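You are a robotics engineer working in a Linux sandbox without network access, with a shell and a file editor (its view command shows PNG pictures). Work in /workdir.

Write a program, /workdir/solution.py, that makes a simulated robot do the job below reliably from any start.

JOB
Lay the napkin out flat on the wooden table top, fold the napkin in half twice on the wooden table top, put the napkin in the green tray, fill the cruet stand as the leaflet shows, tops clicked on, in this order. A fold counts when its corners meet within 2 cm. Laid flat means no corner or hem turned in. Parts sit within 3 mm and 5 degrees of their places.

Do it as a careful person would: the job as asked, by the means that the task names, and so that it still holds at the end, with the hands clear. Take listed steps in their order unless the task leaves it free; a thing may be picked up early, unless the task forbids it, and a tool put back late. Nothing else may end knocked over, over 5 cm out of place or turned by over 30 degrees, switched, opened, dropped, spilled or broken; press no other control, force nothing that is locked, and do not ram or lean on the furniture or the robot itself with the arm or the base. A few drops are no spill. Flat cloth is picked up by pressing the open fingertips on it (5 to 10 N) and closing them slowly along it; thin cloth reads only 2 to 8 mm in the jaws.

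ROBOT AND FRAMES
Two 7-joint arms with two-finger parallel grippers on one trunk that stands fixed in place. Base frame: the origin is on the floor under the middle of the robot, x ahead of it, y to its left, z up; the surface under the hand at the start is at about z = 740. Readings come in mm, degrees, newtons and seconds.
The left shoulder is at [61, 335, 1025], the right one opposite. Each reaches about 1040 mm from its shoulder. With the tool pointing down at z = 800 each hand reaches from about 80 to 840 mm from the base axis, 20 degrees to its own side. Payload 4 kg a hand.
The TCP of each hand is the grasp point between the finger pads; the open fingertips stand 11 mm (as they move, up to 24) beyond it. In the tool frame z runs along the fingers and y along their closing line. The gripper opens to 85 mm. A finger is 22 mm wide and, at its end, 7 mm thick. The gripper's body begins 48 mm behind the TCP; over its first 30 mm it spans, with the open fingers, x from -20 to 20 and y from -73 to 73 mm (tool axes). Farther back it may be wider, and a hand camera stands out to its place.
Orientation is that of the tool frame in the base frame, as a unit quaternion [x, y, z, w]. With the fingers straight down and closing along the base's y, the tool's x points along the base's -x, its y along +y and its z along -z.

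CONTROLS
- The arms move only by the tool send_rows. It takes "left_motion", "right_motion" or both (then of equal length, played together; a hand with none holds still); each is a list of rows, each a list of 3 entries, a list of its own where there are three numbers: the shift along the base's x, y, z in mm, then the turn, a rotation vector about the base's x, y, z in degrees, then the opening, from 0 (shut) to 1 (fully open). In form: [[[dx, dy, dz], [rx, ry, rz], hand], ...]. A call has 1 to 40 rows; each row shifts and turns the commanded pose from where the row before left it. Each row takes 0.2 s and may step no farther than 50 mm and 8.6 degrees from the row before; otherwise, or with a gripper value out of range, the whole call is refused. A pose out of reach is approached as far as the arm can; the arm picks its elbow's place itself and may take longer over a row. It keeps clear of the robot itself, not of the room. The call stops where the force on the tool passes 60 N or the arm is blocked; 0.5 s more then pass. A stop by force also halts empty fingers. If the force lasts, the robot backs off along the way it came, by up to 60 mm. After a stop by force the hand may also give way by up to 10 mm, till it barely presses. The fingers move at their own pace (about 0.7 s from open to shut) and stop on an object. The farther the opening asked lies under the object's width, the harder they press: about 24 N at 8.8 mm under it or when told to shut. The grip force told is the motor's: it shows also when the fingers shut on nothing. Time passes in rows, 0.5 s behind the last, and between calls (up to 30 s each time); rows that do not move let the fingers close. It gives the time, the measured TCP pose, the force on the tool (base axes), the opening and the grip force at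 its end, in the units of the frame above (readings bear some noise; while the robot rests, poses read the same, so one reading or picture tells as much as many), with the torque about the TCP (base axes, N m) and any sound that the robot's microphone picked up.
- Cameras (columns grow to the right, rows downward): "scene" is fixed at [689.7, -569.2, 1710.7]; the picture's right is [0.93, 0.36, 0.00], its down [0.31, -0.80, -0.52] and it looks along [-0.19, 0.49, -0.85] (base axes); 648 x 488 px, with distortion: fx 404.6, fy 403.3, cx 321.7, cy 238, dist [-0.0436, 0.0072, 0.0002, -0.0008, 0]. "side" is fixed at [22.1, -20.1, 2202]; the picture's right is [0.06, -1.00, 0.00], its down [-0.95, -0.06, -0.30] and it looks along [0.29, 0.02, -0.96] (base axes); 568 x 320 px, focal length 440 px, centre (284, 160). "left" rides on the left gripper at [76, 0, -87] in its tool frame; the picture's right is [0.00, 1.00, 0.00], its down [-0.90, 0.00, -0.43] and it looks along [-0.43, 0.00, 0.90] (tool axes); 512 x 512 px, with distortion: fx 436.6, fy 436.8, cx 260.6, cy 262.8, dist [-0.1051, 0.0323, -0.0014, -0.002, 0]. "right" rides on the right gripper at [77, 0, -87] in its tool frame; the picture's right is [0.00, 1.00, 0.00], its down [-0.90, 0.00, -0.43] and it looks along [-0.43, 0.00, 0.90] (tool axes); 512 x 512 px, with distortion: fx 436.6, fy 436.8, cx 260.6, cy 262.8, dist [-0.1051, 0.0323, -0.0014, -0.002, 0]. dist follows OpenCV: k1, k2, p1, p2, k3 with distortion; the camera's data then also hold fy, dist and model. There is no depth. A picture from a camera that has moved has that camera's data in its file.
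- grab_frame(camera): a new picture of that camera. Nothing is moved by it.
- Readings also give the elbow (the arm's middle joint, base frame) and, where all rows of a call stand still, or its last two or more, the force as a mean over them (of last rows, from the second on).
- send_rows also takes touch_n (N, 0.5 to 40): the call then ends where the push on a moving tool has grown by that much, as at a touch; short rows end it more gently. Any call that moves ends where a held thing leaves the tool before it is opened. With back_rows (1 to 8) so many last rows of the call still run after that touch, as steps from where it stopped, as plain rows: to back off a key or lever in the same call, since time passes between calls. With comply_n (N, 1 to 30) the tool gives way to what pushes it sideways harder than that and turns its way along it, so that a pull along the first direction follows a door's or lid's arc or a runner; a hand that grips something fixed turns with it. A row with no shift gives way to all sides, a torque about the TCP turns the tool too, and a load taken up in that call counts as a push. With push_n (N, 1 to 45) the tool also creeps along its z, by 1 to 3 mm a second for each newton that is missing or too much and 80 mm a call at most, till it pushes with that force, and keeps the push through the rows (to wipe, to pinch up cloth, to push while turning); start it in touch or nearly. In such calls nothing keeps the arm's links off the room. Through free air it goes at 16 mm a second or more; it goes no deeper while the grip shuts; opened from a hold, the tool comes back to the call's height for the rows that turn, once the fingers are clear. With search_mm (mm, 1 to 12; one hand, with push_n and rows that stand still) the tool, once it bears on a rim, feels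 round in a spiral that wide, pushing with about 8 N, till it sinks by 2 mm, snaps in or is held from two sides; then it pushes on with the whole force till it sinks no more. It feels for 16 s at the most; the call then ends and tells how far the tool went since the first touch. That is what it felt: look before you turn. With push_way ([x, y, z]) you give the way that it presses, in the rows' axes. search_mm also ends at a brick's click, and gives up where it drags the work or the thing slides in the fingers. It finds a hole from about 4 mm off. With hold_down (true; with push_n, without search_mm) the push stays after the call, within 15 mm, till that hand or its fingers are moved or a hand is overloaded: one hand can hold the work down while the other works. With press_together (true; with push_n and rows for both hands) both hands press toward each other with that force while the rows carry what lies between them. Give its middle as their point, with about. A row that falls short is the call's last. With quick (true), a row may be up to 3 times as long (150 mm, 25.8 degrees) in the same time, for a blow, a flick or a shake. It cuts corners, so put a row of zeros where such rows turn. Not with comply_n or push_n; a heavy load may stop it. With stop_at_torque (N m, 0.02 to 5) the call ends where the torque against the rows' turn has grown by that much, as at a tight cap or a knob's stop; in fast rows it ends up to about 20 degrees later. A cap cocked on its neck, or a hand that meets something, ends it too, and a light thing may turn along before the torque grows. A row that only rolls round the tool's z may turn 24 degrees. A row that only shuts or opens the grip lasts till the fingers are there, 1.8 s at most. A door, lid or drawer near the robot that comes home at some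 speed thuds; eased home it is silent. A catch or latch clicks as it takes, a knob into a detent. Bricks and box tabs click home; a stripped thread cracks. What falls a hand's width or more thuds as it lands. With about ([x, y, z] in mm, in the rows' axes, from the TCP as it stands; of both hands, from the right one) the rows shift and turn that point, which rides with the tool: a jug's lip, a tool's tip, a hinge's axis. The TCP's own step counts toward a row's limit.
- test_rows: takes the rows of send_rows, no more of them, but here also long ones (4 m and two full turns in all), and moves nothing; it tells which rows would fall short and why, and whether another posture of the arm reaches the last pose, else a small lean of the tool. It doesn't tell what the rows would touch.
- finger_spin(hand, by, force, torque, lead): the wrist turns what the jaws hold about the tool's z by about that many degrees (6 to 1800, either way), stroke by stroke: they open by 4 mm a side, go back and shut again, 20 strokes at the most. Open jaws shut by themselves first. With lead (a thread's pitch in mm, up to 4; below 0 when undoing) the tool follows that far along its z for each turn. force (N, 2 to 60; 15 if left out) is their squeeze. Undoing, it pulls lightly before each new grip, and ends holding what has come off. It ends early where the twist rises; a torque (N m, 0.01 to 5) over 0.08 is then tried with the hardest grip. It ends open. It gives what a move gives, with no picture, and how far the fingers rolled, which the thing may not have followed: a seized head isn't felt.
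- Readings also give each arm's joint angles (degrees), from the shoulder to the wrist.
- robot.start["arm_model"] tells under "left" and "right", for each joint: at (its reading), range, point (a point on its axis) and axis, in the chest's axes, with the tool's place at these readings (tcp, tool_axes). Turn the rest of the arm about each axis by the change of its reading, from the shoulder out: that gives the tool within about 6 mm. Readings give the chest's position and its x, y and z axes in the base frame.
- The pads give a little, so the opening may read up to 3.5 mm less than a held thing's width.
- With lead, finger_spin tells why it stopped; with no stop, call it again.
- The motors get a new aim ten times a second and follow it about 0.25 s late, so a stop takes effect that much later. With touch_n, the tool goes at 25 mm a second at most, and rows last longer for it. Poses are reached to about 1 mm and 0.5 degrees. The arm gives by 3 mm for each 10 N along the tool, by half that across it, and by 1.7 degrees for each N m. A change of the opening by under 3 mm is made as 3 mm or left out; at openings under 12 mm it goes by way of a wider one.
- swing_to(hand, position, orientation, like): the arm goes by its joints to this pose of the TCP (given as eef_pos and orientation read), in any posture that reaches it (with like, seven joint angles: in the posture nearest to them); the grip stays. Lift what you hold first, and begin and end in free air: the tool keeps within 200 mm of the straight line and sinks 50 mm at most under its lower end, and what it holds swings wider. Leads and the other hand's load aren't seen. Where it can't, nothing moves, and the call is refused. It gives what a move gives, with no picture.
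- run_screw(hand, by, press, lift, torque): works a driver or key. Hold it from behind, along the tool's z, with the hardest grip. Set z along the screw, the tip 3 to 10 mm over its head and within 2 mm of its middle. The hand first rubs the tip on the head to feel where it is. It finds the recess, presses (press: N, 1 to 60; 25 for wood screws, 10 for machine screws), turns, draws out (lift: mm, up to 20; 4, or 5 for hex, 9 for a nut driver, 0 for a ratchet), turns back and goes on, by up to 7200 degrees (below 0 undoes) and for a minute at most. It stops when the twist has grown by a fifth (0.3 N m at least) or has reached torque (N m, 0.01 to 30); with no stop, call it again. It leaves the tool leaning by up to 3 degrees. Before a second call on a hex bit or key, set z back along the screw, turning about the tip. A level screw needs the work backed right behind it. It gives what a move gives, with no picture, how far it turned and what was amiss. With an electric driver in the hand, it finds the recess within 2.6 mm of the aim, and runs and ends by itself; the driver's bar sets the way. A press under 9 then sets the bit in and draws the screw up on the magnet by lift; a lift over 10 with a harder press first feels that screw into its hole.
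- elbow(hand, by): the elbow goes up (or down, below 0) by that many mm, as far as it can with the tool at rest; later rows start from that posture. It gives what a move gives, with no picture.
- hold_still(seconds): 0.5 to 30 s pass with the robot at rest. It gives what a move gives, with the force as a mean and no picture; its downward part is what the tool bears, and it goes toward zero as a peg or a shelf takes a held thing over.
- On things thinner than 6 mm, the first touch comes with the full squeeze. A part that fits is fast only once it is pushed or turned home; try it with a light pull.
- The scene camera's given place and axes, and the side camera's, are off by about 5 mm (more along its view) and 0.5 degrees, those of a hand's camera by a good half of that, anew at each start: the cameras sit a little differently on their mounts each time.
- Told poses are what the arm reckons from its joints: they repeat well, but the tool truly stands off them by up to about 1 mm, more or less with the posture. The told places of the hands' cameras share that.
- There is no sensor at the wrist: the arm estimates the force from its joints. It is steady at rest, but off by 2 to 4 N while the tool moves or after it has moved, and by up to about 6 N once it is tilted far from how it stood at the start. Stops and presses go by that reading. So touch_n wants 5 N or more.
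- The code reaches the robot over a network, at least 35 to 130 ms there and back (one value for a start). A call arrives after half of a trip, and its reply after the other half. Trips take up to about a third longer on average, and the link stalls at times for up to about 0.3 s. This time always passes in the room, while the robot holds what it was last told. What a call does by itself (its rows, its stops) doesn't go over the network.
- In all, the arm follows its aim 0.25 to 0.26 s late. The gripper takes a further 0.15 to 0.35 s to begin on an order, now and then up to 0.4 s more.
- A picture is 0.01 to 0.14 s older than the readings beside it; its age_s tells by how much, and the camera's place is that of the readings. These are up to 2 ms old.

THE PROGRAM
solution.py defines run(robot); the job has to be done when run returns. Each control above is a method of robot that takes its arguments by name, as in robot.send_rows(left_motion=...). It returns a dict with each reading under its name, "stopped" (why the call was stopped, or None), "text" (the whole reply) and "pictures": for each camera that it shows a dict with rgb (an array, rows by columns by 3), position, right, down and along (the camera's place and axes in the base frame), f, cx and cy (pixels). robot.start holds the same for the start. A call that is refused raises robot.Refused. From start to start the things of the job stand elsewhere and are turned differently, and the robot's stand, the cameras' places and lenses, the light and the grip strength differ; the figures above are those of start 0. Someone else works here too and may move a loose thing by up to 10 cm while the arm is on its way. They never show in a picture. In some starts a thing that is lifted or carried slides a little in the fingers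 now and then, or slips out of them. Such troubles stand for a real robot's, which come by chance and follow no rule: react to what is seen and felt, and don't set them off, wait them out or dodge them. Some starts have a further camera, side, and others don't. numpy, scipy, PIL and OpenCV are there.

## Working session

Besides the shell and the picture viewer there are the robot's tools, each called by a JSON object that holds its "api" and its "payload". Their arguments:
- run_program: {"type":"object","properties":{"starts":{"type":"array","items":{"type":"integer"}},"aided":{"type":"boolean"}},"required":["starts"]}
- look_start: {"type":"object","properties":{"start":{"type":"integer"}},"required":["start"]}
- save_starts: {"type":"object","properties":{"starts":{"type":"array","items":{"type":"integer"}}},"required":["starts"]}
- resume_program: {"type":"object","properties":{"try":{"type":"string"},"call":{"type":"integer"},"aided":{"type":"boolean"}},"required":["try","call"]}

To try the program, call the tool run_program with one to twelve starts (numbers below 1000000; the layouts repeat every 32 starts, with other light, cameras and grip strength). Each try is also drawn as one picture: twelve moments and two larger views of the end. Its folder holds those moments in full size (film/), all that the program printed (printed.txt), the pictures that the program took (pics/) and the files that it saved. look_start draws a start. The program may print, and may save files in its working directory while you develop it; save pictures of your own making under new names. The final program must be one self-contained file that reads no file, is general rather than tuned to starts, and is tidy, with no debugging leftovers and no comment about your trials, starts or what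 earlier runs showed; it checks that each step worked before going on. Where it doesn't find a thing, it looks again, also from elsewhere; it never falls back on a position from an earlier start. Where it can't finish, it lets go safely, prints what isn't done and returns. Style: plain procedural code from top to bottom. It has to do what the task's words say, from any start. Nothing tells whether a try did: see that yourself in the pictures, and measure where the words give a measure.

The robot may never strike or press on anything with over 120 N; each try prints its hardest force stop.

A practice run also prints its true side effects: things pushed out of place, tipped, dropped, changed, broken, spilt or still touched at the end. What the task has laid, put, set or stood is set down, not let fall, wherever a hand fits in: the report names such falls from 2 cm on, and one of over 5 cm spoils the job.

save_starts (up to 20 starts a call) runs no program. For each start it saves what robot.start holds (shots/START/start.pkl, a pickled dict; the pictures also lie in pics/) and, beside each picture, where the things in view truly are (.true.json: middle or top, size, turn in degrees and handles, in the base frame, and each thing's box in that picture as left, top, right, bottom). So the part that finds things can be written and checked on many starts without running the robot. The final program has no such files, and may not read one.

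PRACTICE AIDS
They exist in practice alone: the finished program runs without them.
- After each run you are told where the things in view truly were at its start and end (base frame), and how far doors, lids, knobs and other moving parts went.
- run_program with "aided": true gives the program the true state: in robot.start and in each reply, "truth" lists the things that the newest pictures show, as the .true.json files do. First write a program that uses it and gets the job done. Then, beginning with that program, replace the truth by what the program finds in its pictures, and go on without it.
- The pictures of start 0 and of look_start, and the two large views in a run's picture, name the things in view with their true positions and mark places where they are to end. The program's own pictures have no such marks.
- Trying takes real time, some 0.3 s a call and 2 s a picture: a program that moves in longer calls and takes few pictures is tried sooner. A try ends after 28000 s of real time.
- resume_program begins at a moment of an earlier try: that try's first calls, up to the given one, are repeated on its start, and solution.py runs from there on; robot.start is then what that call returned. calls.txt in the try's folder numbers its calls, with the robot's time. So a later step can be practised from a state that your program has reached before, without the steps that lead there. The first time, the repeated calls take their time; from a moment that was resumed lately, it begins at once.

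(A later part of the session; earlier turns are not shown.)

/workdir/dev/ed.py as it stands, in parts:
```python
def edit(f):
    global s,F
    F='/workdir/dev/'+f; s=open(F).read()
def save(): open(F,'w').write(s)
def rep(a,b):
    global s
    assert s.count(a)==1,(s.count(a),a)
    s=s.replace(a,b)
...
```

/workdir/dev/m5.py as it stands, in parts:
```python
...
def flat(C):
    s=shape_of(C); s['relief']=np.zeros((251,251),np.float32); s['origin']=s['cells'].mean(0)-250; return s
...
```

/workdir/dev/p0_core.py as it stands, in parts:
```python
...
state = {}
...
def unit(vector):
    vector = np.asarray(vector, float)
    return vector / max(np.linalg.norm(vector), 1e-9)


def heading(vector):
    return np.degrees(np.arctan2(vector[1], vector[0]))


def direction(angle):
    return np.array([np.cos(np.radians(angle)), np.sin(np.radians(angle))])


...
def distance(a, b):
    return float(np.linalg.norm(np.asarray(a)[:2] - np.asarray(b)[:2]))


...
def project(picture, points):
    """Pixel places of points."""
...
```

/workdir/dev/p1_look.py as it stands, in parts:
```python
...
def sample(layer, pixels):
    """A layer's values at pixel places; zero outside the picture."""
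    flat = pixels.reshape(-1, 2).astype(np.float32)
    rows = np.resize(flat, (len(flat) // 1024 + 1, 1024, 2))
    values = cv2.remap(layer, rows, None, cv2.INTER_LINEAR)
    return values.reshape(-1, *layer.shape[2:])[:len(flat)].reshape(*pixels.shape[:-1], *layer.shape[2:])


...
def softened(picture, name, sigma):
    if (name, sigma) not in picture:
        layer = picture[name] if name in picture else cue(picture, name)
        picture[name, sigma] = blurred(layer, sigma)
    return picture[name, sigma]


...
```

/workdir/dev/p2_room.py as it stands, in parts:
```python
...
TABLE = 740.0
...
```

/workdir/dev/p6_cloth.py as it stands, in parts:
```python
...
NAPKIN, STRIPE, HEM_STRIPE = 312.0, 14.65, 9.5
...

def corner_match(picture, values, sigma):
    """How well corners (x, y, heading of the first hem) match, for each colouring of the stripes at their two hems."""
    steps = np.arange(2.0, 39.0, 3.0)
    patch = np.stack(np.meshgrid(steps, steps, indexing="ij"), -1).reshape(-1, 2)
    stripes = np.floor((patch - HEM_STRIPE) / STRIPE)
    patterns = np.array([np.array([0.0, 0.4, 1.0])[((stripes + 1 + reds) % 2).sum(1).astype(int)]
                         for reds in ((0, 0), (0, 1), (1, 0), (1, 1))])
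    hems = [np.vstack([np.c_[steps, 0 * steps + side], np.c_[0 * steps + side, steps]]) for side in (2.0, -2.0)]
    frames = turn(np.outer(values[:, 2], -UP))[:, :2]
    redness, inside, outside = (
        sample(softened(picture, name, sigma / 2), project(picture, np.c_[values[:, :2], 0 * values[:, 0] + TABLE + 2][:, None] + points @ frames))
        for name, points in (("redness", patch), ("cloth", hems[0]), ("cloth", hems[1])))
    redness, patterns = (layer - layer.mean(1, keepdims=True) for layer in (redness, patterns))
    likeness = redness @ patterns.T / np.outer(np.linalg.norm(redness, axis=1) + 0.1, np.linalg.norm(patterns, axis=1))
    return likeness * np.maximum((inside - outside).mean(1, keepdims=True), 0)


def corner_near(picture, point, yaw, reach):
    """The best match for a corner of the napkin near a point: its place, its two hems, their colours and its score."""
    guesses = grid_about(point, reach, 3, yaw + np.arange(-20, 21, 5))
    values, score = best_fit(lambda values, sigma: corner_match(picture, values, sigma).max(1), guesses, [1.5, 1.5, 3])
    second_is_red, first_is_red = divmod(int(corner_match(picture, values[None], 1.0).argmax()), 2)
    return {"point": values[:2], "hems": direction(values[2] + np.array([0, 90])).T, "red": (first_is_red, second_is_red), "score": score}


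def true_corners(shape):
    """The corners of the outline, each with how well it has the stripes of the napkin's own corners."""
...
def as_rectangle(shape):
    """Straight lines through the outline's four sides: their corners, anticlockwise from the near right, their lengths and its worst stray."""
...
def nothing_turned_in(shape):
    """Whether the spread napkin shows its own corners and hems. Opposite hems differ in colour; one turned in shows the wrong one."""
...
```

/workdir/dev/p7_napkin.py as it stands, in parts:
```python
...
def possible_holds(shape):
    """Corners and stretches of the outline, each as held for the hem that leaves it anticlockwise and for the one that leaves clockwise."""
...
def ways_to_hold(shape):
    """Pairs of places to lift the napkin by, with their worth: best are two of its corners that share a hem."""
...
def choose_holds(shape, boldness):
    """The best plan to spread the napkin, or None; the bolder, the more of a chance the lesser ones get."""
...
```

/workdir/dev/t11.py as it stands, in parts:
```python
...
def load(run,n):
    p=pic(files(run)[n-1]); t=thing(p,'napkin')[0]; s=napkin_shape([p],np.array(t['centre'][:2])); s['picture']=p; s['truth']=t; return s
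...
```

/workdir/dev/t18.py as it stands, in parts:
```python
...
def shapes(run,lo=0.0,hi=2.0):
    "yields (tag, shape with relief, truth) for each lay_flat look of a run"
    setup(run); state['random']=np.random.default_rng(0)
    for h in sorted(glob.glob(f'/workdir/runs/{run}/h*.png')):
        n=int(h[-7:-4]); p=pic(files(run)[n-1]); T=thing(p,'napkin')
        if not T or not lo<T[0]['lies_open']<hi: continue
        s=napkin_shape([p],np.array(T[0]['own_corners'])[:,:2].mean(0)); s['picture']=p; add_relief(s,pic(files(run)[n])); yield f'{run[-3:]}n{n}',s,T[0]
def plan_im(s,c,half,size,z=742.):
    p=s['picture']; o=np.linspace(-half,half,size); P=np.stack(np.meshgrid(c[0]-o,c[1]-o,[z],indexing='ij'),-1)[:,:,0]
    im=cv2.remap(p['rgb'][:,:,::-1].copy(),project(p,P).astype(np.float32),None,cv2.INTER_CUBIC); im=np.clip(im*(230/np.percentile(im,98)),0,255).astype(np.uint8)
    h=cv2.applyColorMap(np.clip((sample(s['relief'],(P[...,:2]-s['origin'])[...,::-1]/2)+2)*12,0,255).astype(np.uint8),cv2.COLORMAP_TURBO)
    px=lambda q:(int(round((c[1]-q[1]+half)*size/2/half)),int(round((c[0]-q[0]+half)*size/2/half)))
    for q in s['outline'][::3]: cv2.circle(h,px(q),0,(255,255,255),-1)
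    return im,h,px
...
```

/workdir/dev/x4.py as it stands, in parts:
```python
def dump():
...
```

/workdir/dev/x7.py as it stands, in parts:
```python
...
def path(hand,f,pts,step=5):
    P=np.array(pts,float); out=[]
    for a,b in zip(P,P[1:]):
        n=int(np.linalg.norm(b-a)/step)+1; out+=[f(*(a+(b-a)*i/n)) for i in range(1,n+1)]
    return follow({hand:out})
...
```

View /workdir/view/a.png

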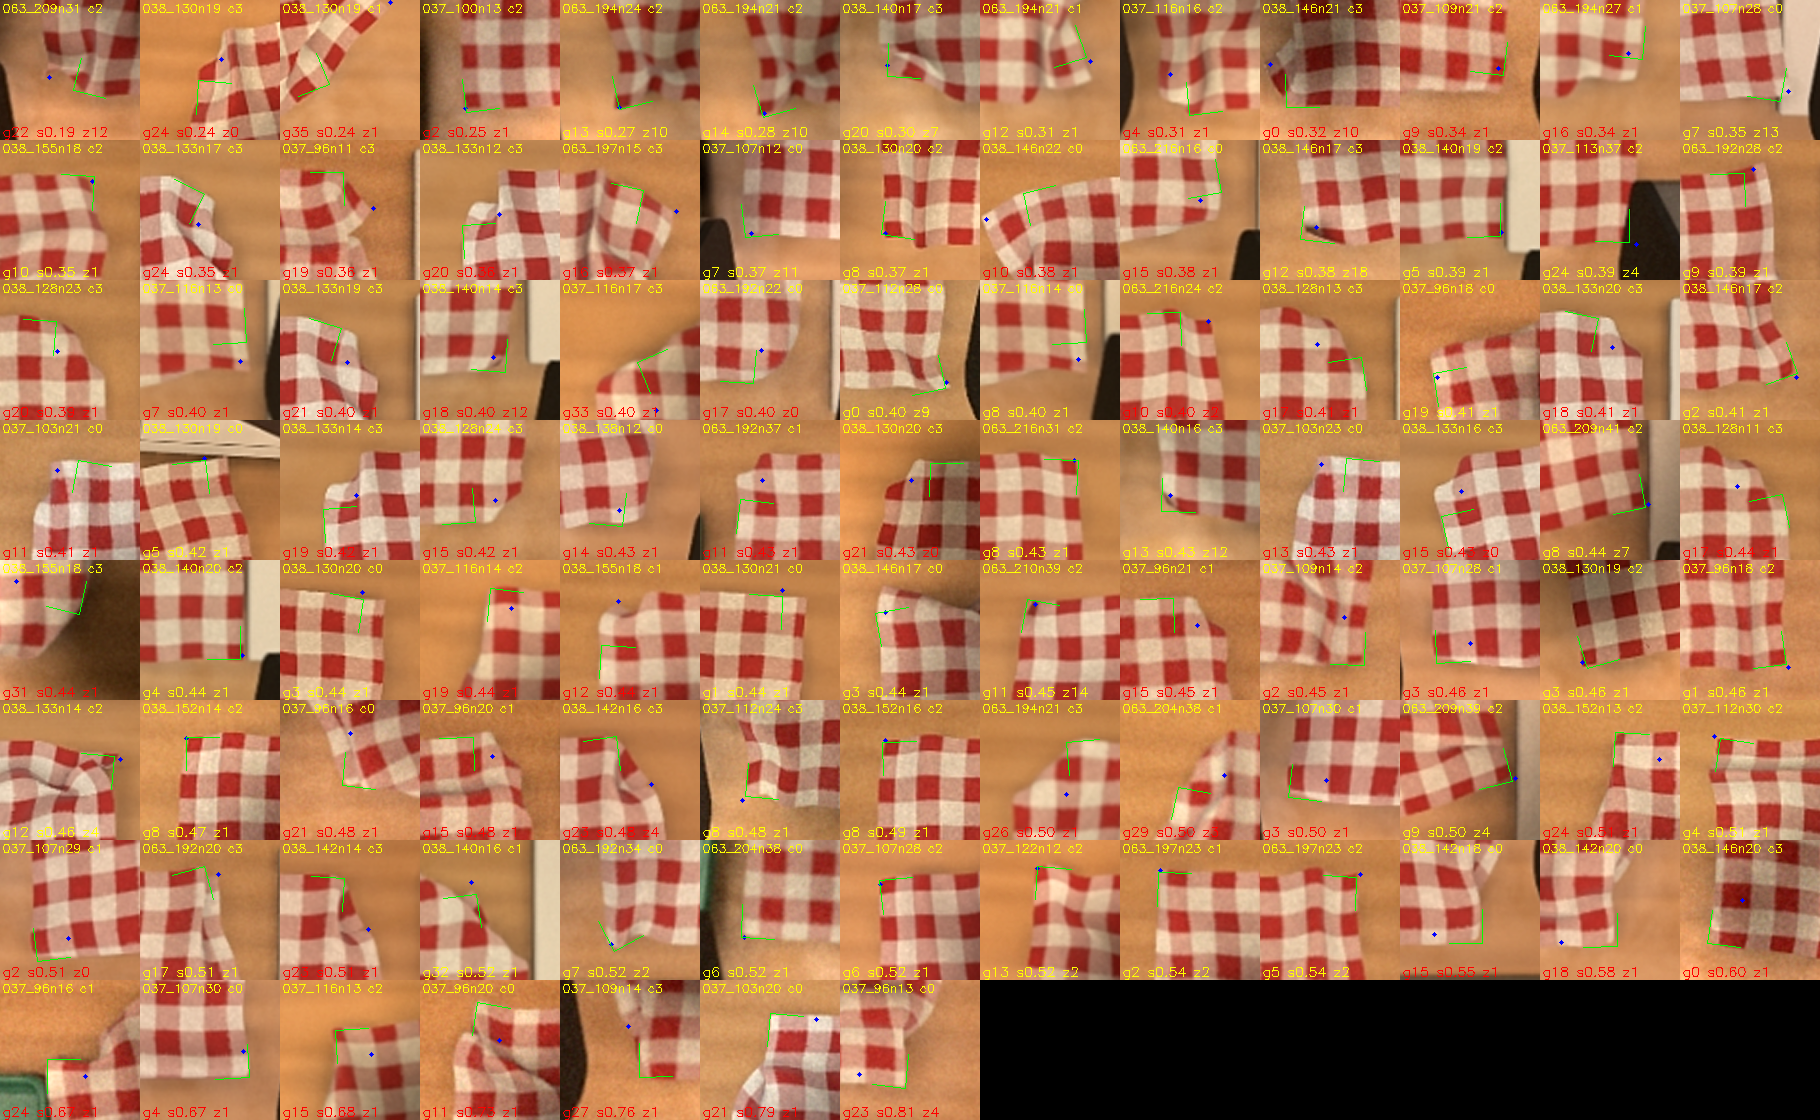

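```bash
cd /workdir; cat > dev/t22.py <<'E'
import sys; sys.path.insert(0,'/workdir/dev')
__name__='x'; exec(open('/workdir/dev/t18.py').read())
D=pickle.load(open('/tmp/flat.pkl','rb')); rows=pickle.load(open('/tmp/rows.pkl','rb'))
for i,(tag,s,T) in enumerate(D):
    C=np.array(T['own_corners']); R=rows[4*i:4*i+4]; L=np.linalg.norm((C-np.roll(C,1,0))[:,:2],axis=1); deep=max(r[1] for r in R)
    rough=as_rectangle(s)[0]; cs=[corner_near(s['picture'],a,heading(b-a),9) for a,b in zip(rough,np.roll(rough,-1,axis=0))]
    P=np.array([c['point'] for c in cs]); dent=max(cv2.pointPolygonTest(P.astype(np.float32),p.tolist(),True) for p in s['outline'][::3]); sh=np.linalg.norm(P-np.roll(P,1,0),axis=1).min()
    P2=np.array([r[7][:2] for r in R]); dent2=max(cv2.pointPolygonTest(P2.astype(np.float32),p.tolist(),True) for p in s['outline'][::3]); sh2=np.linalg.norm(P2-np.roll(P2,1,0),axis=1).min()
    ok=nothing_turned_in(s)
    if ok or (deep<4 and L.min()>290) or (sh2>294 and dent2<12): print(tag.ljust(12),T['lies_open'],'OK' if ok else '--',f"true short {L.min():.0f} deep {deep:.0f} z {C[:,2].max()-740:.0f} | big dent {dent:.0f} short {sh:.0f} s{min(c['score'] for c in cs):.2f}",*(f"{c['red'][0]}{c['red'][1]}" for c in cs),f"| small dent {dent2:.0f} short {sh2:.0f} s{min(r[0] for r in R):.2f} gap {max(r[3] for r in R):.0f}")
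E
python3 dev/t22.py
```

```text
037_100n13   0.98 OK true short 303 deep 4 z 1 | big dent 5 short 305 s0.26 01 00 10 11 | small dent 5 short 302 s0.25 gap 6
037_103n17   0.93 OK true short 299 deep -1 z 1 | big dent 6 short 299 s0.48 11 01 00 10 | small dent 5 short 297 s0.75 gap 7
037_103n18   0.95 OK true short 301 deep -3 z 1 | big dent 7 short 301 s0.60 11 01 00 10 | small dent 6 short 301 s0.68 gap 3
037_103n21   0.95 -- true short 290 deep 3 z 4 | big dent 5 short 295 s0.60 11 01 10 10 | small dent 5 short 278 s0.41 gap 11
037_103n23   0.96 -- true short 295 deep 2 z 3 | big dent 6 short 301 s0.58 11 01 10 10 | small dent 6 short 284 s0.43 gap 13
037_107n14   0.99 OK true short 305 deep -2 z 8 | big dent 6 short 306 s0.60 10 11 01 00 | small dent 6 short 304 s0.44 gap 6
037_112n21   0.95 OK true short 298 deep 0 z 5 | big dent 6 short 302 s0.47 00 10 11 01 | small dent 5 short 299 s0.63 gap 6
037_112n22   0.97 OK true short 306 deep -0 z 4 | big dent 5 short 307 s0.52 00 10 11 01 | small dent 5 short 306 s0.64 gap 4
037_112n28   0.96 -- true short 301 deep -1 z 9 | big dent 8 short 295 s0.28 10 10 11 01 | small dent 6 short 301 s0.40 gap 8
037_112n30   0.95 OK true short 301 deep 1 z 11 | big dent 6 short 298 s0.29 00 10 11 01 | small dent 5 short 300 s0.51 gap 6
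037_112n32   0.96 OK true short 303 deep 1 z 10 | big dent 5 short 299 s0.36 00 10 11 01 | small dent 5 short 303 s0.53 gap 6
037_113n16   0.99 OK true short 309 deep -2 z 1 | big dent 4 short 307 s0.69 10 11 01 00 | small dent 4 short 306 s0.70 gap 5
037_113n35   0.95 -- true short 295 deep 0 z 4 | big dent 13 short 296 s0.45 11 01 00 10 | small dent 10 short 293 s0.62 gap 20
037_113n37   0.94 -- true short 293 deep 0 z 4 | big dent 8 short 292 s0.34 01 01 00 10 | small dent 11 short 291 s0.39 gap 24
037_122n12   0.92 -- true short 291 deep -2 z 2 | big dent 11 short 292 s0.24 00 10 11 01 | small dent 10 short 291 s0.52 gap 14
037_122n13   0.98 -- true short 305 deep -3 z 1 | big dent 13 short 302 s0.52 00 10 11 01 | small dent 12 short 302 s0.78 gap 16
037_96n12    0.97 OK true short 306 deep -3 z 1 | big dent 4 short 305 s0.61 00 10 11 01 | small dent 4 short 304 s0.69 gap 6
037_96n19    0.99 -- true short 308 deep -0 z 9 | big dent 14 short 311 s0.56 11 01 00 10 | small dent 13 short 310 s0.68 gap 14
038_134n12   0.97 OK true short 304 deep -3 z 1 | big dent 4 short 303 s0.45 00 10 11 01 | small dent 4 short 304 s0.63 gap 5
038_136n10   0.95 -- true short 294 deep -1 z 1 | big dent 5 short 294 s0.33 00 10 01 01 | small dent 5 short 292 s0.56 gap 8
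038_136n11   0.98 OK true short 303 deep -2 z 1 | big dent 5 short 302 s0.36 00 10 11 01 | small dent 4 short 302 s0.58 gap 8
038_138n15   0.98 OK true short 305 deep -0 z 5 | big dent 4 short 305 s0.50 00 10 11 01 | small dent 4 short 303 s0.69 gap 11
038_140n15   0.99 OK true short 301 deep 5 z 12 | big dent 6 short 306 s0.49 10 11 01 00 | small dent 4 short 305 s0.43 gap 13
038_149n10   0.95 OK true short 299 deep 1 z 1 | big dent 4 short 297 s0.32 00 10 11 01 | small dent 2 short 296 s0.63 gap 8
038_149n11   0.98 OK true short 307 deep 1 z 1 | big dent 3 short 308 s0.65 00 10 11 01 | small dent 3 short 307 s0.68 gap 7
038_152n16   0.98 OK true short 302 deep -2 z 2 | big dent 4 short 306 s0.48 00 10 11 01 | small dent 3 short 303 s0.49 gap 8
063_197n23   0.96 OK true short 299 deep -0 z 2 | big dent 4 short 300 s0.35 10 11 01 00 | small dent 3 short 299 s0.54 gap 8
063_206n16   0.98 OK true short 302 deep 1 z 13 | big dent 4 short 302 s0.46 00 10 11 01 | small dent 3 short 299 s0.68 gap 9
063_208n33   0.98 OK true short 302 deep -2 z 3 | big dent 4 short 302 s0.42 10 11 01 00 | small dent 4 short 301 s0.63 gap 9
063_209n33   0.95 -- true short 293 deep -0 z 10 | big dent 14 short 292 s0.43 01 00 10 11 | small dent 13 short 290 s0.51 gap 11
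063_209n41   0.97 -- true short 294 deep -1 z 7 | big dent 13 short 290 s0.42 11 01 00 10 | small dent 14 short 290 s0.44 gap 9
063_210n42   0.97 -- true short 294 deep -1 z 10 | big dent 8 short 295 s0.55 00 10 11 01 | small dent 7 short 294 s0.72 gap 6
063_216n24   0.97 -- true short 298 deep -1 z 2 | big dent 8 short 294 s0.22 10 10 01 00 | small dent 4 short 279 s0.40 gap 10
063_216n31   0.99 OK true short 306 deep -3 z 1 | big dent 4 short 308 s0.39 10 11 01 00 | small dent 3 short 305 s0.43 gap 8
```

```bash
cd /workdir; cat > dev/t23.py <<'E'
import sys; sys.path.insert(0,'/workdir/dev')
__name__='x'; exec(open('/workdir/dev/t18.py').read())
D=pickle.load(open('/tmp/flat.pkl','rb')); rows=pickle.load(open('/tmp/rows.pkl','rb')); A=[]
for i,(tag,s,T) in enumerate(D):
    line=s['outline']; ahead,behind=(np.roll(line,step,axis=0)-line for step in(-16,16)); angle=(heading(behind.T)-heading(ahead.T))%360
    tc=true_corners(s)
    for sc,deep,off,gap,z,tag,j,v,r in rows[4*i:4*i+4]:
        near=np.linalg.norm(line-r,axis=1)<gap+12; a=angle[near].min(); big=max([c['score'] for c in tc if distance(c['point'],r)<gap+12]+[0])
        if gap>9: A.append((deep>3,gap,a,sc,big,z))
A=np.array(A,float); t=A[:,0]>0; print(len(A),t.sum())
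for k,b in((1,np.arange(9,40,2)),(2,np.arange(80,170,5)),(3,np.arange(0,1,.05)),(4,np.arange(0,1,.05))):
    print(k,np.round(b*(100 if k>2 else 1)).astype(int)); print(' tuck',np.histogram(A[t,k],b)[0]); print(' free',np.histogram(A[~t,k],b)[0])
for n,m in(('angle',A[:,2]>108),('small',A[:,3]<.52),('big',A[:,4]<.4),('both',(A[:,2]>105)&(A[:,3]<.52)),('a+b',(A[:,2]>105)&(A[:,4]<.45))):
    m=m&(A[:,1]>10.5); print(n,(m&t).sum(),(m&~t).sum())
E
python3 dev/t23.py; sed -n 1,200p dev/p2_room.py
```

```text
147 56
1 [ 9 11 13 15 17 19 21 23 25 27 29 31 33 35 37 39]
 tuck [ 2  4  6 12 10  8  2  5  2  0  2  1  2  0  0]
 free [23 20 16  8  4  8  2  4  1  1  2  1  0  1  0]
2 [ 80  85  90  95 100 105 110 115 120 125 130 135 140 145 150 155 160 165]
 tuck [ 0  0  1  3  2  7  3  5  5 11  5  9  5  0  0  0  0]
 free [ 2  0  7  9 18 18 13  8  5  4  3  0  0  2  0  0  0]
3 [ 0  5 10 15 20 25 30 35 40 45 50 55 60 65 70 75 80 85 90 95]
 tuck [ 0  0  0  0  0  0  2 11 25  7  5  0  1  2  2  0  1  0  0]
 free [ 0  0  0  1  2  2  3  7  7  2  6  8 10 12 14  6  8  3  0]
4 [ 0  5 10 15 20 25 30 35 40 45 50 55 60 65 70 75 80 85 90 95]
 tuck [13  0  0  0  1  0  1  8  4 12  9  4  3  1  0  0  0  0  0]
 free [ 4  0  3  3  7  6  3  6 14 16  6 10  0  6  1  2  4  0  0]
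angle 46 40
small 49 24
big 23 28
both 49 18
a+b 26 27


# ---------------------------------------------------------------- keeping clear

TABLE = 740.0
TABLE_SIZE, TABLE_MIDDLE = np.array([800.0, 1280.0]), np.array([160.0, 140.0])
BOARD = np.array([340.0, 230.0, 8.0])
STAND = np.array([132.0, 132.0, 26.0])
TRAY = np.array([220.0, 220.0, 22.0])
LEAFLET_WIDTH, LEAFLET_HEIGHT, LEAFLET_DEPTH, LEAFLET_LEAN = 420.0, 265.0, 193.0, 34.0
WELL_SPACING, WELL_RADIUS = 68.0, 23.25
OUT_OF_REACH = "out of reach"

# Each kind of part as cylinders (radius, from, to) along its axis, and where the fingertips take it.
SHAPES = {"cruet": [(22.5, 0, 72), (16.0, 72, 84), (9.3, 84, 108)], "shaker": [(22.5, 0, 72)],
          "pourer": [(13.0, 0, 16), (4.5, 16, 26), (2.4, 26, 40)], "top": [(22.5, 0, 16)]}
MIDDLE = {"cruet": 44.0, "shaker": 36.0, "pourer": 7.0, "top": 16.0}
KINDS = {"oil cruet": "cruet", "vinegar cruet": "cruet", "cheese shaker": "shaker", "chili shaker": "shaker",
         "first pourer": "pourer", "second pourer": "pourer", "first top": "top", "second top": "top"}


def radius_of(name):
    return SHAPES[KINDS[name]][0][0]


def height_of(name):
    return SHAPES[KINDS[name]][-1][2]


def middle_of(name):
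    return state[name]["foot"] + state[name]["axis"] * MIDDLE[KINDS[name]]


def local(thing, points):
    """Points in the level frame of a thing with a foot and a yaw."""
    return (np.asarray(points, float) - thing["foot"]) @ turn([0.0, 0.0, thing["yaw"]])


def box_distance(offsets, half_sizes):
    excess = np.abs(offsets) - half_sizes
    return np.linalg.norm(np.maximum(excess, 0), axis=-1) + np.minimum(excess.max(-1), 0)


def board_distance(xy):
    """How far points lie outside the serving board; below zero on it."""
    points = np.concatenate([xy, np.zeros_like(xy[..., :1])], -1)
    return box_distance(local(state["board"], points)[..., :2], BOARD[:2] / 2)


def floor_at(xy):
    return TABLE + BOARD[2] * (board_distance(np.asarray(xy, float)[..., :2]) < 0)


def room_at(points, ignore=()):
    """The distance from each point to the nearest thing on the table, or to the walls at its far and right edges."""
    leaflet = local(state["leaflet"], points)
    face = leaflet @ [-np.cos(np.radians(LEAFLET_LEAN)), 0.0, np.sin(np.radians(LEAFLET_LEAN))]
    block = box_distance(leaflet - [LEAFLET_DEPTH / 2, 0, 0], [LEAFLET_DEPTH / 2, LEAFLET_WIDTH / 2, LEAFLET_HEIGHT])
    from_middle = (points[..., :2] - state["board"]["foot"][:2] - TABLE_MIDDLE) * [1, -1]
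    room = np.minimum(np.maximum(face, block), (TABLE_SIZE / 2 - from_middle).min(-1))
    for name, size in (("tray", TRAY), ("stand", STAND)):
        if name in state and name not in ignore:
            room = np.minimum(room, box_distance(local(state[name], points), size * [0.5, 0.5, 1.0]))
    for name, kind in KINDS.items():
        if name in state and name not in ignore:
            offsets = points - state[name]["foot"]
            along = offsets @ state[name]["axis"]
            across = np.linalg.norm(offsets - along[..., None] * state[name]["axis"], axis=-1)
            for radius, low, high in SHAPES[kind]:
                inside = np.stack([across, along - (low + high) / 2], -1)
                room = np.minimum(room, box_distance(inside, [radius, (high - low) / 2]))
    return room


def hand_balls(width):
    """Balls (x, y, z, radius) in the tool frame that cover the hand at an opening."""
    tip, half = fingertip_reach(width), width / 2
    finger = [(6, 3.5, 5, 5), (6, 3.5, 17, 5), (6, 5, 29, 6), (7, 12, 45, 11), (7, 18, 62, 13)]
    balls = [(a * x, b * (half + y), tip - back, radius) for x, y, back, radius in finger for a in (1, -1) for b in (1, -1)]
    balls += [(0, y, -68, 21) for y in (-40, 0, 40)]
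    balls += [(0, 0, z, 45) for z in (-115, -150, -190, -230, -270, -310)]
    return np.array(balls + [(80, 0, -100, 32), (45, 0, -195, 45)], float)


def hand_room(poses, width, ignore=(), load=None):
    """The least room that the hand, and balls that it carries, have at any of the poses."""
    balls = hand_balls(width) if load is None else np.vstack([hand_balls(width), load])
    points = np.array([point + balls[:, :3] @ axes.T for point, axes in poses])
    over_table = np.where(balls[:, 3] > 25, points[..., 2] - TABLE - BOARD[2], np.inf)
    return float((np.minimum(room_at(points, ignore), over_table) - balls[:, 3]).min())


def floor_room(point, axes, width):
    """How far the hand stays above the table and the board."""
    balls = hand_balls(width)
    centres = point + balls[:, :3] @ axes.T
    floor = TABLE + BOARD[2] * (board_distance(centres[:, :2]) < balls[:, 3] + 1)
    return float((centres[:, 2] - balls[:, 3] - floor).min())


def way_to(hand, point, axes, ignore=(), load=None):
    """Stops that lead up, across and down to a pose, no higher than it takes to clear everything."""
    start, start_axes = position(hand), orientation(hand)
    farther, nearer = (start, point) if start[0] > point[0] else (point, start)
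    ways = []
    for level in np.arange(min(start[2], point[2]), 1150.0, 15.0):
        first = eased(hand, at_height(start, max(level, start[2])), start_axes)
        last = eased(hand, at_height(point, max(level, point[2])), axes)
        corner = eased(hand, np.array([nearer[0], farther[1], max(first[0][2], last[0][2])]), axes if farther is point else start_axes)
        for stops in ([last], [corner, last]):
            crossing = route([{hand: pose} for pose in stops], 25.0, {hand: first})[hand]
            room = hand_room([first] + crossing, state["grip"][hand], ignore, load)
            if not all(wrist_in_range(hand, *pose, slack=10) for pose in crossing):
                room = min(room, 10) - 5
            ways.append((room, ([first] if level > start[2] else []) + stops + ([(point, axes)] if level > point[2] else [])))
            if room > 14:
                return ways[-1][1]
    return max(ways, key=lambda way: way[0])[1]


def travel(hand, point, axes, speed=45.0, ignore=(), load=None):
    """Takes a hand to a pose over the things in its way. Returns why it is not there, or None."""
    raise_elbow(hand)
    paths = route([{hand: pose} for pose in way_to(hand, point, axes, ignore, load)], speed)
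    if not in_reach(paths):
        return OUT_OF_REACH
    return follow(paths) or (None if stands_at(hand, point, axes) else OUT_OF_REACH)


def withdraw(hand, height, speed=20.0):
    """Lifts an empty hand."""
    goal = eased(hand, position(hand) + UP * height, orientation(hand))
    if move(hand, *goal, speed=speed):
        move(hand, *goal, speed=speed)


def outside_work_area(xy):
    """How far points lie to the right of the strip between the board and the tray, where the napkin is folded."""
    return BOARD[1] / 2 - local(state["board"], np.c_[xy, np.zeros(len(xy))])[:, 1]


def free_spots(near, radius, ignore=(), clear_of_work=None):
    """Level places with room for a thing and for the hand that takes it again, the nearest to a point first."""
    board = state["board"]["foot"]
    grid = np.stack(np.meshgrid(board[0] + np.arange(-200, 300, 8.0), board[1] + np.arange(-460, 460, 8.0)), -1).reshape(-1, 2)
    table = box_distance(grid - board[:2] - TABLE_MIDDLE, TABLE_SIZE / 2) < -radius - 25
    reach = np.linalg.norm(grid - SHOULDER["right"][:2], axis=1)
    level = (board_distance(grid) > radius + 4) | (board_distance(grid) < -min(radius, 50) - 4)
    grid = grid[level & table & (reach > 280 + radius) & (reach < 630 - radius)]
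    if clear_of_work is not None:
        grid = grid[outside_work_area(grid) > clear_of_work]
    points = np.c_[grid, floor_at(grid)]
    crowding = np.maximum(max(radius + 25, 68) - room_at(points + 10 * UP, ignore), 0)
    return points[np.argsort(np.linalg.norm(grid - near[:2], axis=1) + crowding ** 2 / 3)]
```

```bash
cd /workdir; cat > dev/t24.py <<'E'
import sys; sys.path.insert(0,'/workdir/dev')
__name__='x'; exec(open('/workdir/dev/t18.py').read())
out=[]
for a in sys.argv[2:]:
    st,cnt=a.split(':'); run=sys.argv[1]+'_start'+st
    for i,(tag,s,T) in enumerate(shapes(run,0,0.88)):
        if str(i) not in cnt: continue
        mid=(s['outline'].min(0)+s['outline'].max(0))/2; im,h,px=plan_im(s,mid,180,360)
        for pair in possible_holds(s):
            g=max(pair,key=lambda g:g['worth']); w=g['worth']
            if w>-0.6: cv2.circle(h,px(g['point']),5 if g['red'] else 2,(255,255,255) if w>0.2 else (0,0,0),-1); 
            if g['red'] or w>-0.2: cv2.putText(h,f'{w*10:.0f}',px(g['point']-g['inward']*25+[-4,4]),0,0.4,(0,255,255),1)
        for k,q in enumerate(T['own_corners']): cv2.putText(im,str(k),px(q),0,0.5,(255,0,0),2)
        t=time.time(); p=choose_holds(s,0); print(tag,len(ways_to_hold(s)),p and (p['way'],round(p['angle']),round(p['span']),[round(g['worth'],2) for g in p['holds'].values()]),round(time.time()-t,1))
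        if p:
            for hand,g in p['holds'].items(): cv2.line(im,px(g['point']-g['along']*22),px(g['point']+g['along']*22),(0,255,0) if hand=='left' else (255,0,255),2)
        cv2.putText(im,tag,(2,14),0,0.5,(0,255,255),1); out.append(np.vstack([im,h]))
n=5; out+=[out[0]*0]*(-len(out)%n); cv2.imwrite('/workdir/view/a.png',np.vstack([np.hstack(out[i:i+n]) for i in range(0,len(out),n)]))
E
time python3 dev/t24.py 063 194:0 196:0 199:0123 204:34 210:3 219:3
```

```text
194n10 0 None 0.2
196n11 0 None 0.2
199n9 0 None 0.2
199n11 7 (-1, 148, 205, [1.05, 0.38]) 0.2
199n17 46 (1, -7, 221, [1.05, 0.89]) 0.2
199n23 6 (-1, 19, 158, [0.45, 0.78]) 0.1
204n13 0 None 0.2
204n19 0 None 0.2
210n13 43 (1, 172, 153, [0.32, 0.46]) 0.3
219n17 175 (1, 48, 246, [0.54, 1.05]) 0.2
real	0m36.659s
user	0m35.496s
sys	0m1.782s
```

View /workdir/view/a.png

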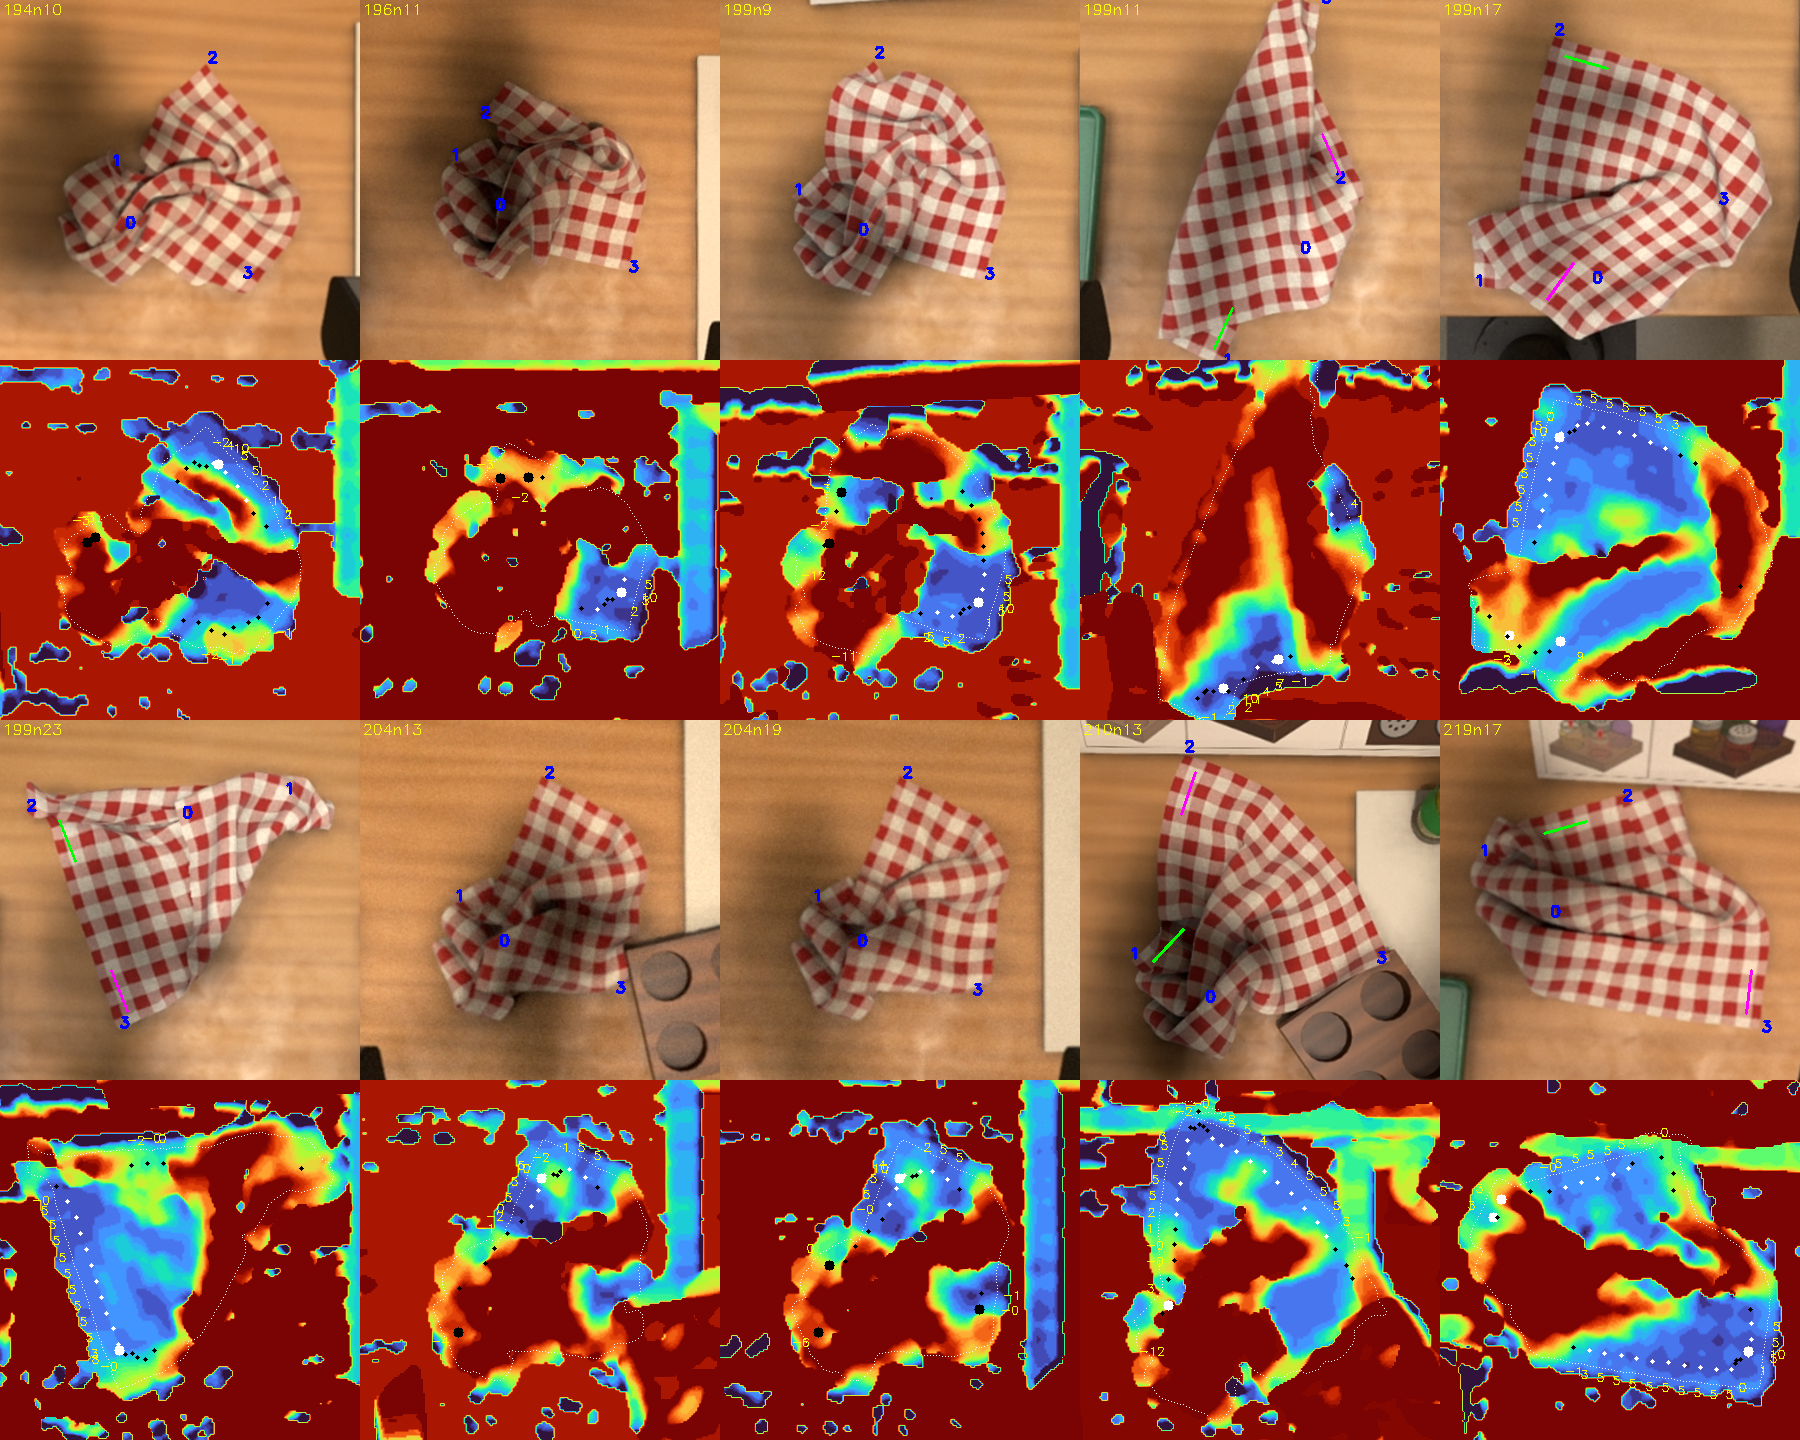

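```bash
cd /workdir; cat dev/ed.py; cp dev/p6_cloth.py dev/old/p6_070.py; cp dev/p7_napkin.py dev/old/p7_070.py; cat > /tmp/e.py <<'E'
exec(open('dev/ed.py').read())
edit('p6_cloth.py')
rep('''def corner_match(picture, values, sigma):''','''def check_likeness(redness, stripes):
    """How like each row of samples is to each of the check patterns; these are told as stripe numbers along both threads."""
    patterns = np.array([0.0, 0.4, 1.0])[(np.floor(stripes) % 2).sum(-1).astype(int)]
    redness, patterns = (layer - layer.mean(1, keepdims=True) for layer in (redness, patterns))
    return redness @ patterns.T / np.outer(np.linalg.norm(redness, axis=1) + 0.1, np.linalg.norm(patterns, axis=1))


def hem_match(picture, first, second):
    """How well the outline between two points has the stripes of a hem. Along a fold they run askew or begin elsewhere."""
    along, patch = unit(second - first), np.mgrid[-18:19:3, 2:23:2.5].reshape(2, -1).T
    frame = np.array([along, [-along[1], along[0]]])
    places = (first + second) / 2 + (patch + np.array([[0, -3], [0, -1.5], [0, 0]])[:, None]) @ frame
    redness = sample(softened(picture, "redness", 0.5), project(picture, np.insert(places, 2, TABLE + 1, axis=-1)))
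    return check_likeness(redness, (patch - [0, HEM_STRIPE]) / STRIPE + np.mgrid[0:2:0.2, 0:2].reshape(2, -1).T[:, None]).max()


def corner_match(picture, values, sigma):''')
rep('''    stripes = np.floor((patch - HEM_STRIPE) / STRIPE)
    patterns = np.array([np.array([0.0, 0.4, 1.0])[((stripes + 1 + reds) % 2).sum(1).astype(int)]
                         for reds in ((0, 0), (0, 1), (1, 0), (1, 1))])
''','''    stripes = (patch - HEM_STRIPE) / STRIPE + 1 + np.array([(0, 0), (0, 1), (1, 0), (1, 1)])[:, None]
''')
rep('''    redness, patterns = (layer - layer.mean(1, keepdims=True) for layer in (redness, patterns))
    likeness = redness @ patterns.T / np.outer(np.linalg.norm(redness, axis=1) + 0.1, np.linalg.norm(patterns, axis=1))
    return likeness * np''','''    return check_likeness(redness, stripes) * np''')
save()
E
python3 /tmp/e.py; cat > dev/t25.py <<'E'
import sys; sys.path.insert(0,'/workdir/dev')
__name__='x'; exec(open('/workdir/dev/t18.py').read())
if not os.path.exists('/tmp/heaps.pkl'):
    D=[]
    for st in (192,194,196,197,199,204,206,208,209,210,216,219):
        for tag,s,T in shapes(f'063_start{st}',0,0.88):
            s['picture']={a:b for a,b in s['picture'].items() if isinstance(a,str) and a!='edges'}; D.append((tag,s,T,{k:state[k] for k in('board','tray','leaflet')}))
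    pickle.dump(D,open('/tmp/heaps.pkl','wb'))
D=pickle.load(open('/tmp/heaps.pkl','rb')); print([d[0] for d in D]); out=[]
for tag,s,T,fx in D:
    if tag not in sys.argv[1:]: continue
    mid=(s['outline'].min(0)+s['outline'].max(0))/2; im,h,px=plan_im(s,mid,170,450); line=s['outline']
    for a,b in zip(*(np.roll(line,k,axis=0)[::16] for k in(18,-18))):
        w=hem_match(s['picture'],a,b); n=direction(heading(b-a)-90); cv2.putText(im,f'{w*10:.0f}',px((a+b)/2+n*10+[-3,3]),0,0.5,(0,255,0) if w>0.75 else (0,0,0),2 if w>0.75 else 1)
    cv2.putText(im,tag,(2,14),0,0.5,(0,255,255),1); out.append(im)
n=4; out+=[out[0]*0]*(-len(out)%n); cv2.imwrite('/workdir/view/a.png',np.vstack([np.hstack(out[i:i+n]) for i in range(0,len(out),n)]))
E
time python3 dev/t25.py 194n10 196n11 199n9 199n11 199n17 199n23 204n19 210n13 219n17 197n9 219n23 210n26
```

```text
def edit(f):
    global s,F
    F='/workdir/dev/'+f; s=open(F).read()
def save(): open(F,'w').write(s)
def rep(a,b):
    global s
    assert s.count(a)==1,(s.count(a),a)
    s=s.replace(a,b)
def block(start,end,new):
    global s
    i=s.index(start); j=s.index(end,i) if end else len(s)
    s=s[:i]+new+s[j:]
['192n7', '192n12', '194n10', '194n12', '194n14', '194n33', '194n35', '196n11', '196n13', '196n15', '196n17', '196n19', '196n25', '196n27', '197n9', '199n9', '199n11', '199n17', '199n23', '199n25', '199n27', '199n29', '199n31', '204n7', '204n9', '204n11', '204n13', '204n19', '204n21', '204n23', '204n30', '206n10', '208n7', '208n9', '208n11', '208n13', '208n20', '209n7', '209n9', '209n11', '209n13', '209n19', '209n25', '210n7', '210n9', '210n11', '210n13', '210n20', '210n26', '210n32', '216n10', '219n6', '219n8', '219n10', '219n17', '219n23', '219n29', '219n35', '219n41', '219n43']
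real	0m47.051s
user	0m45.220s
sys	0m2.616s
```

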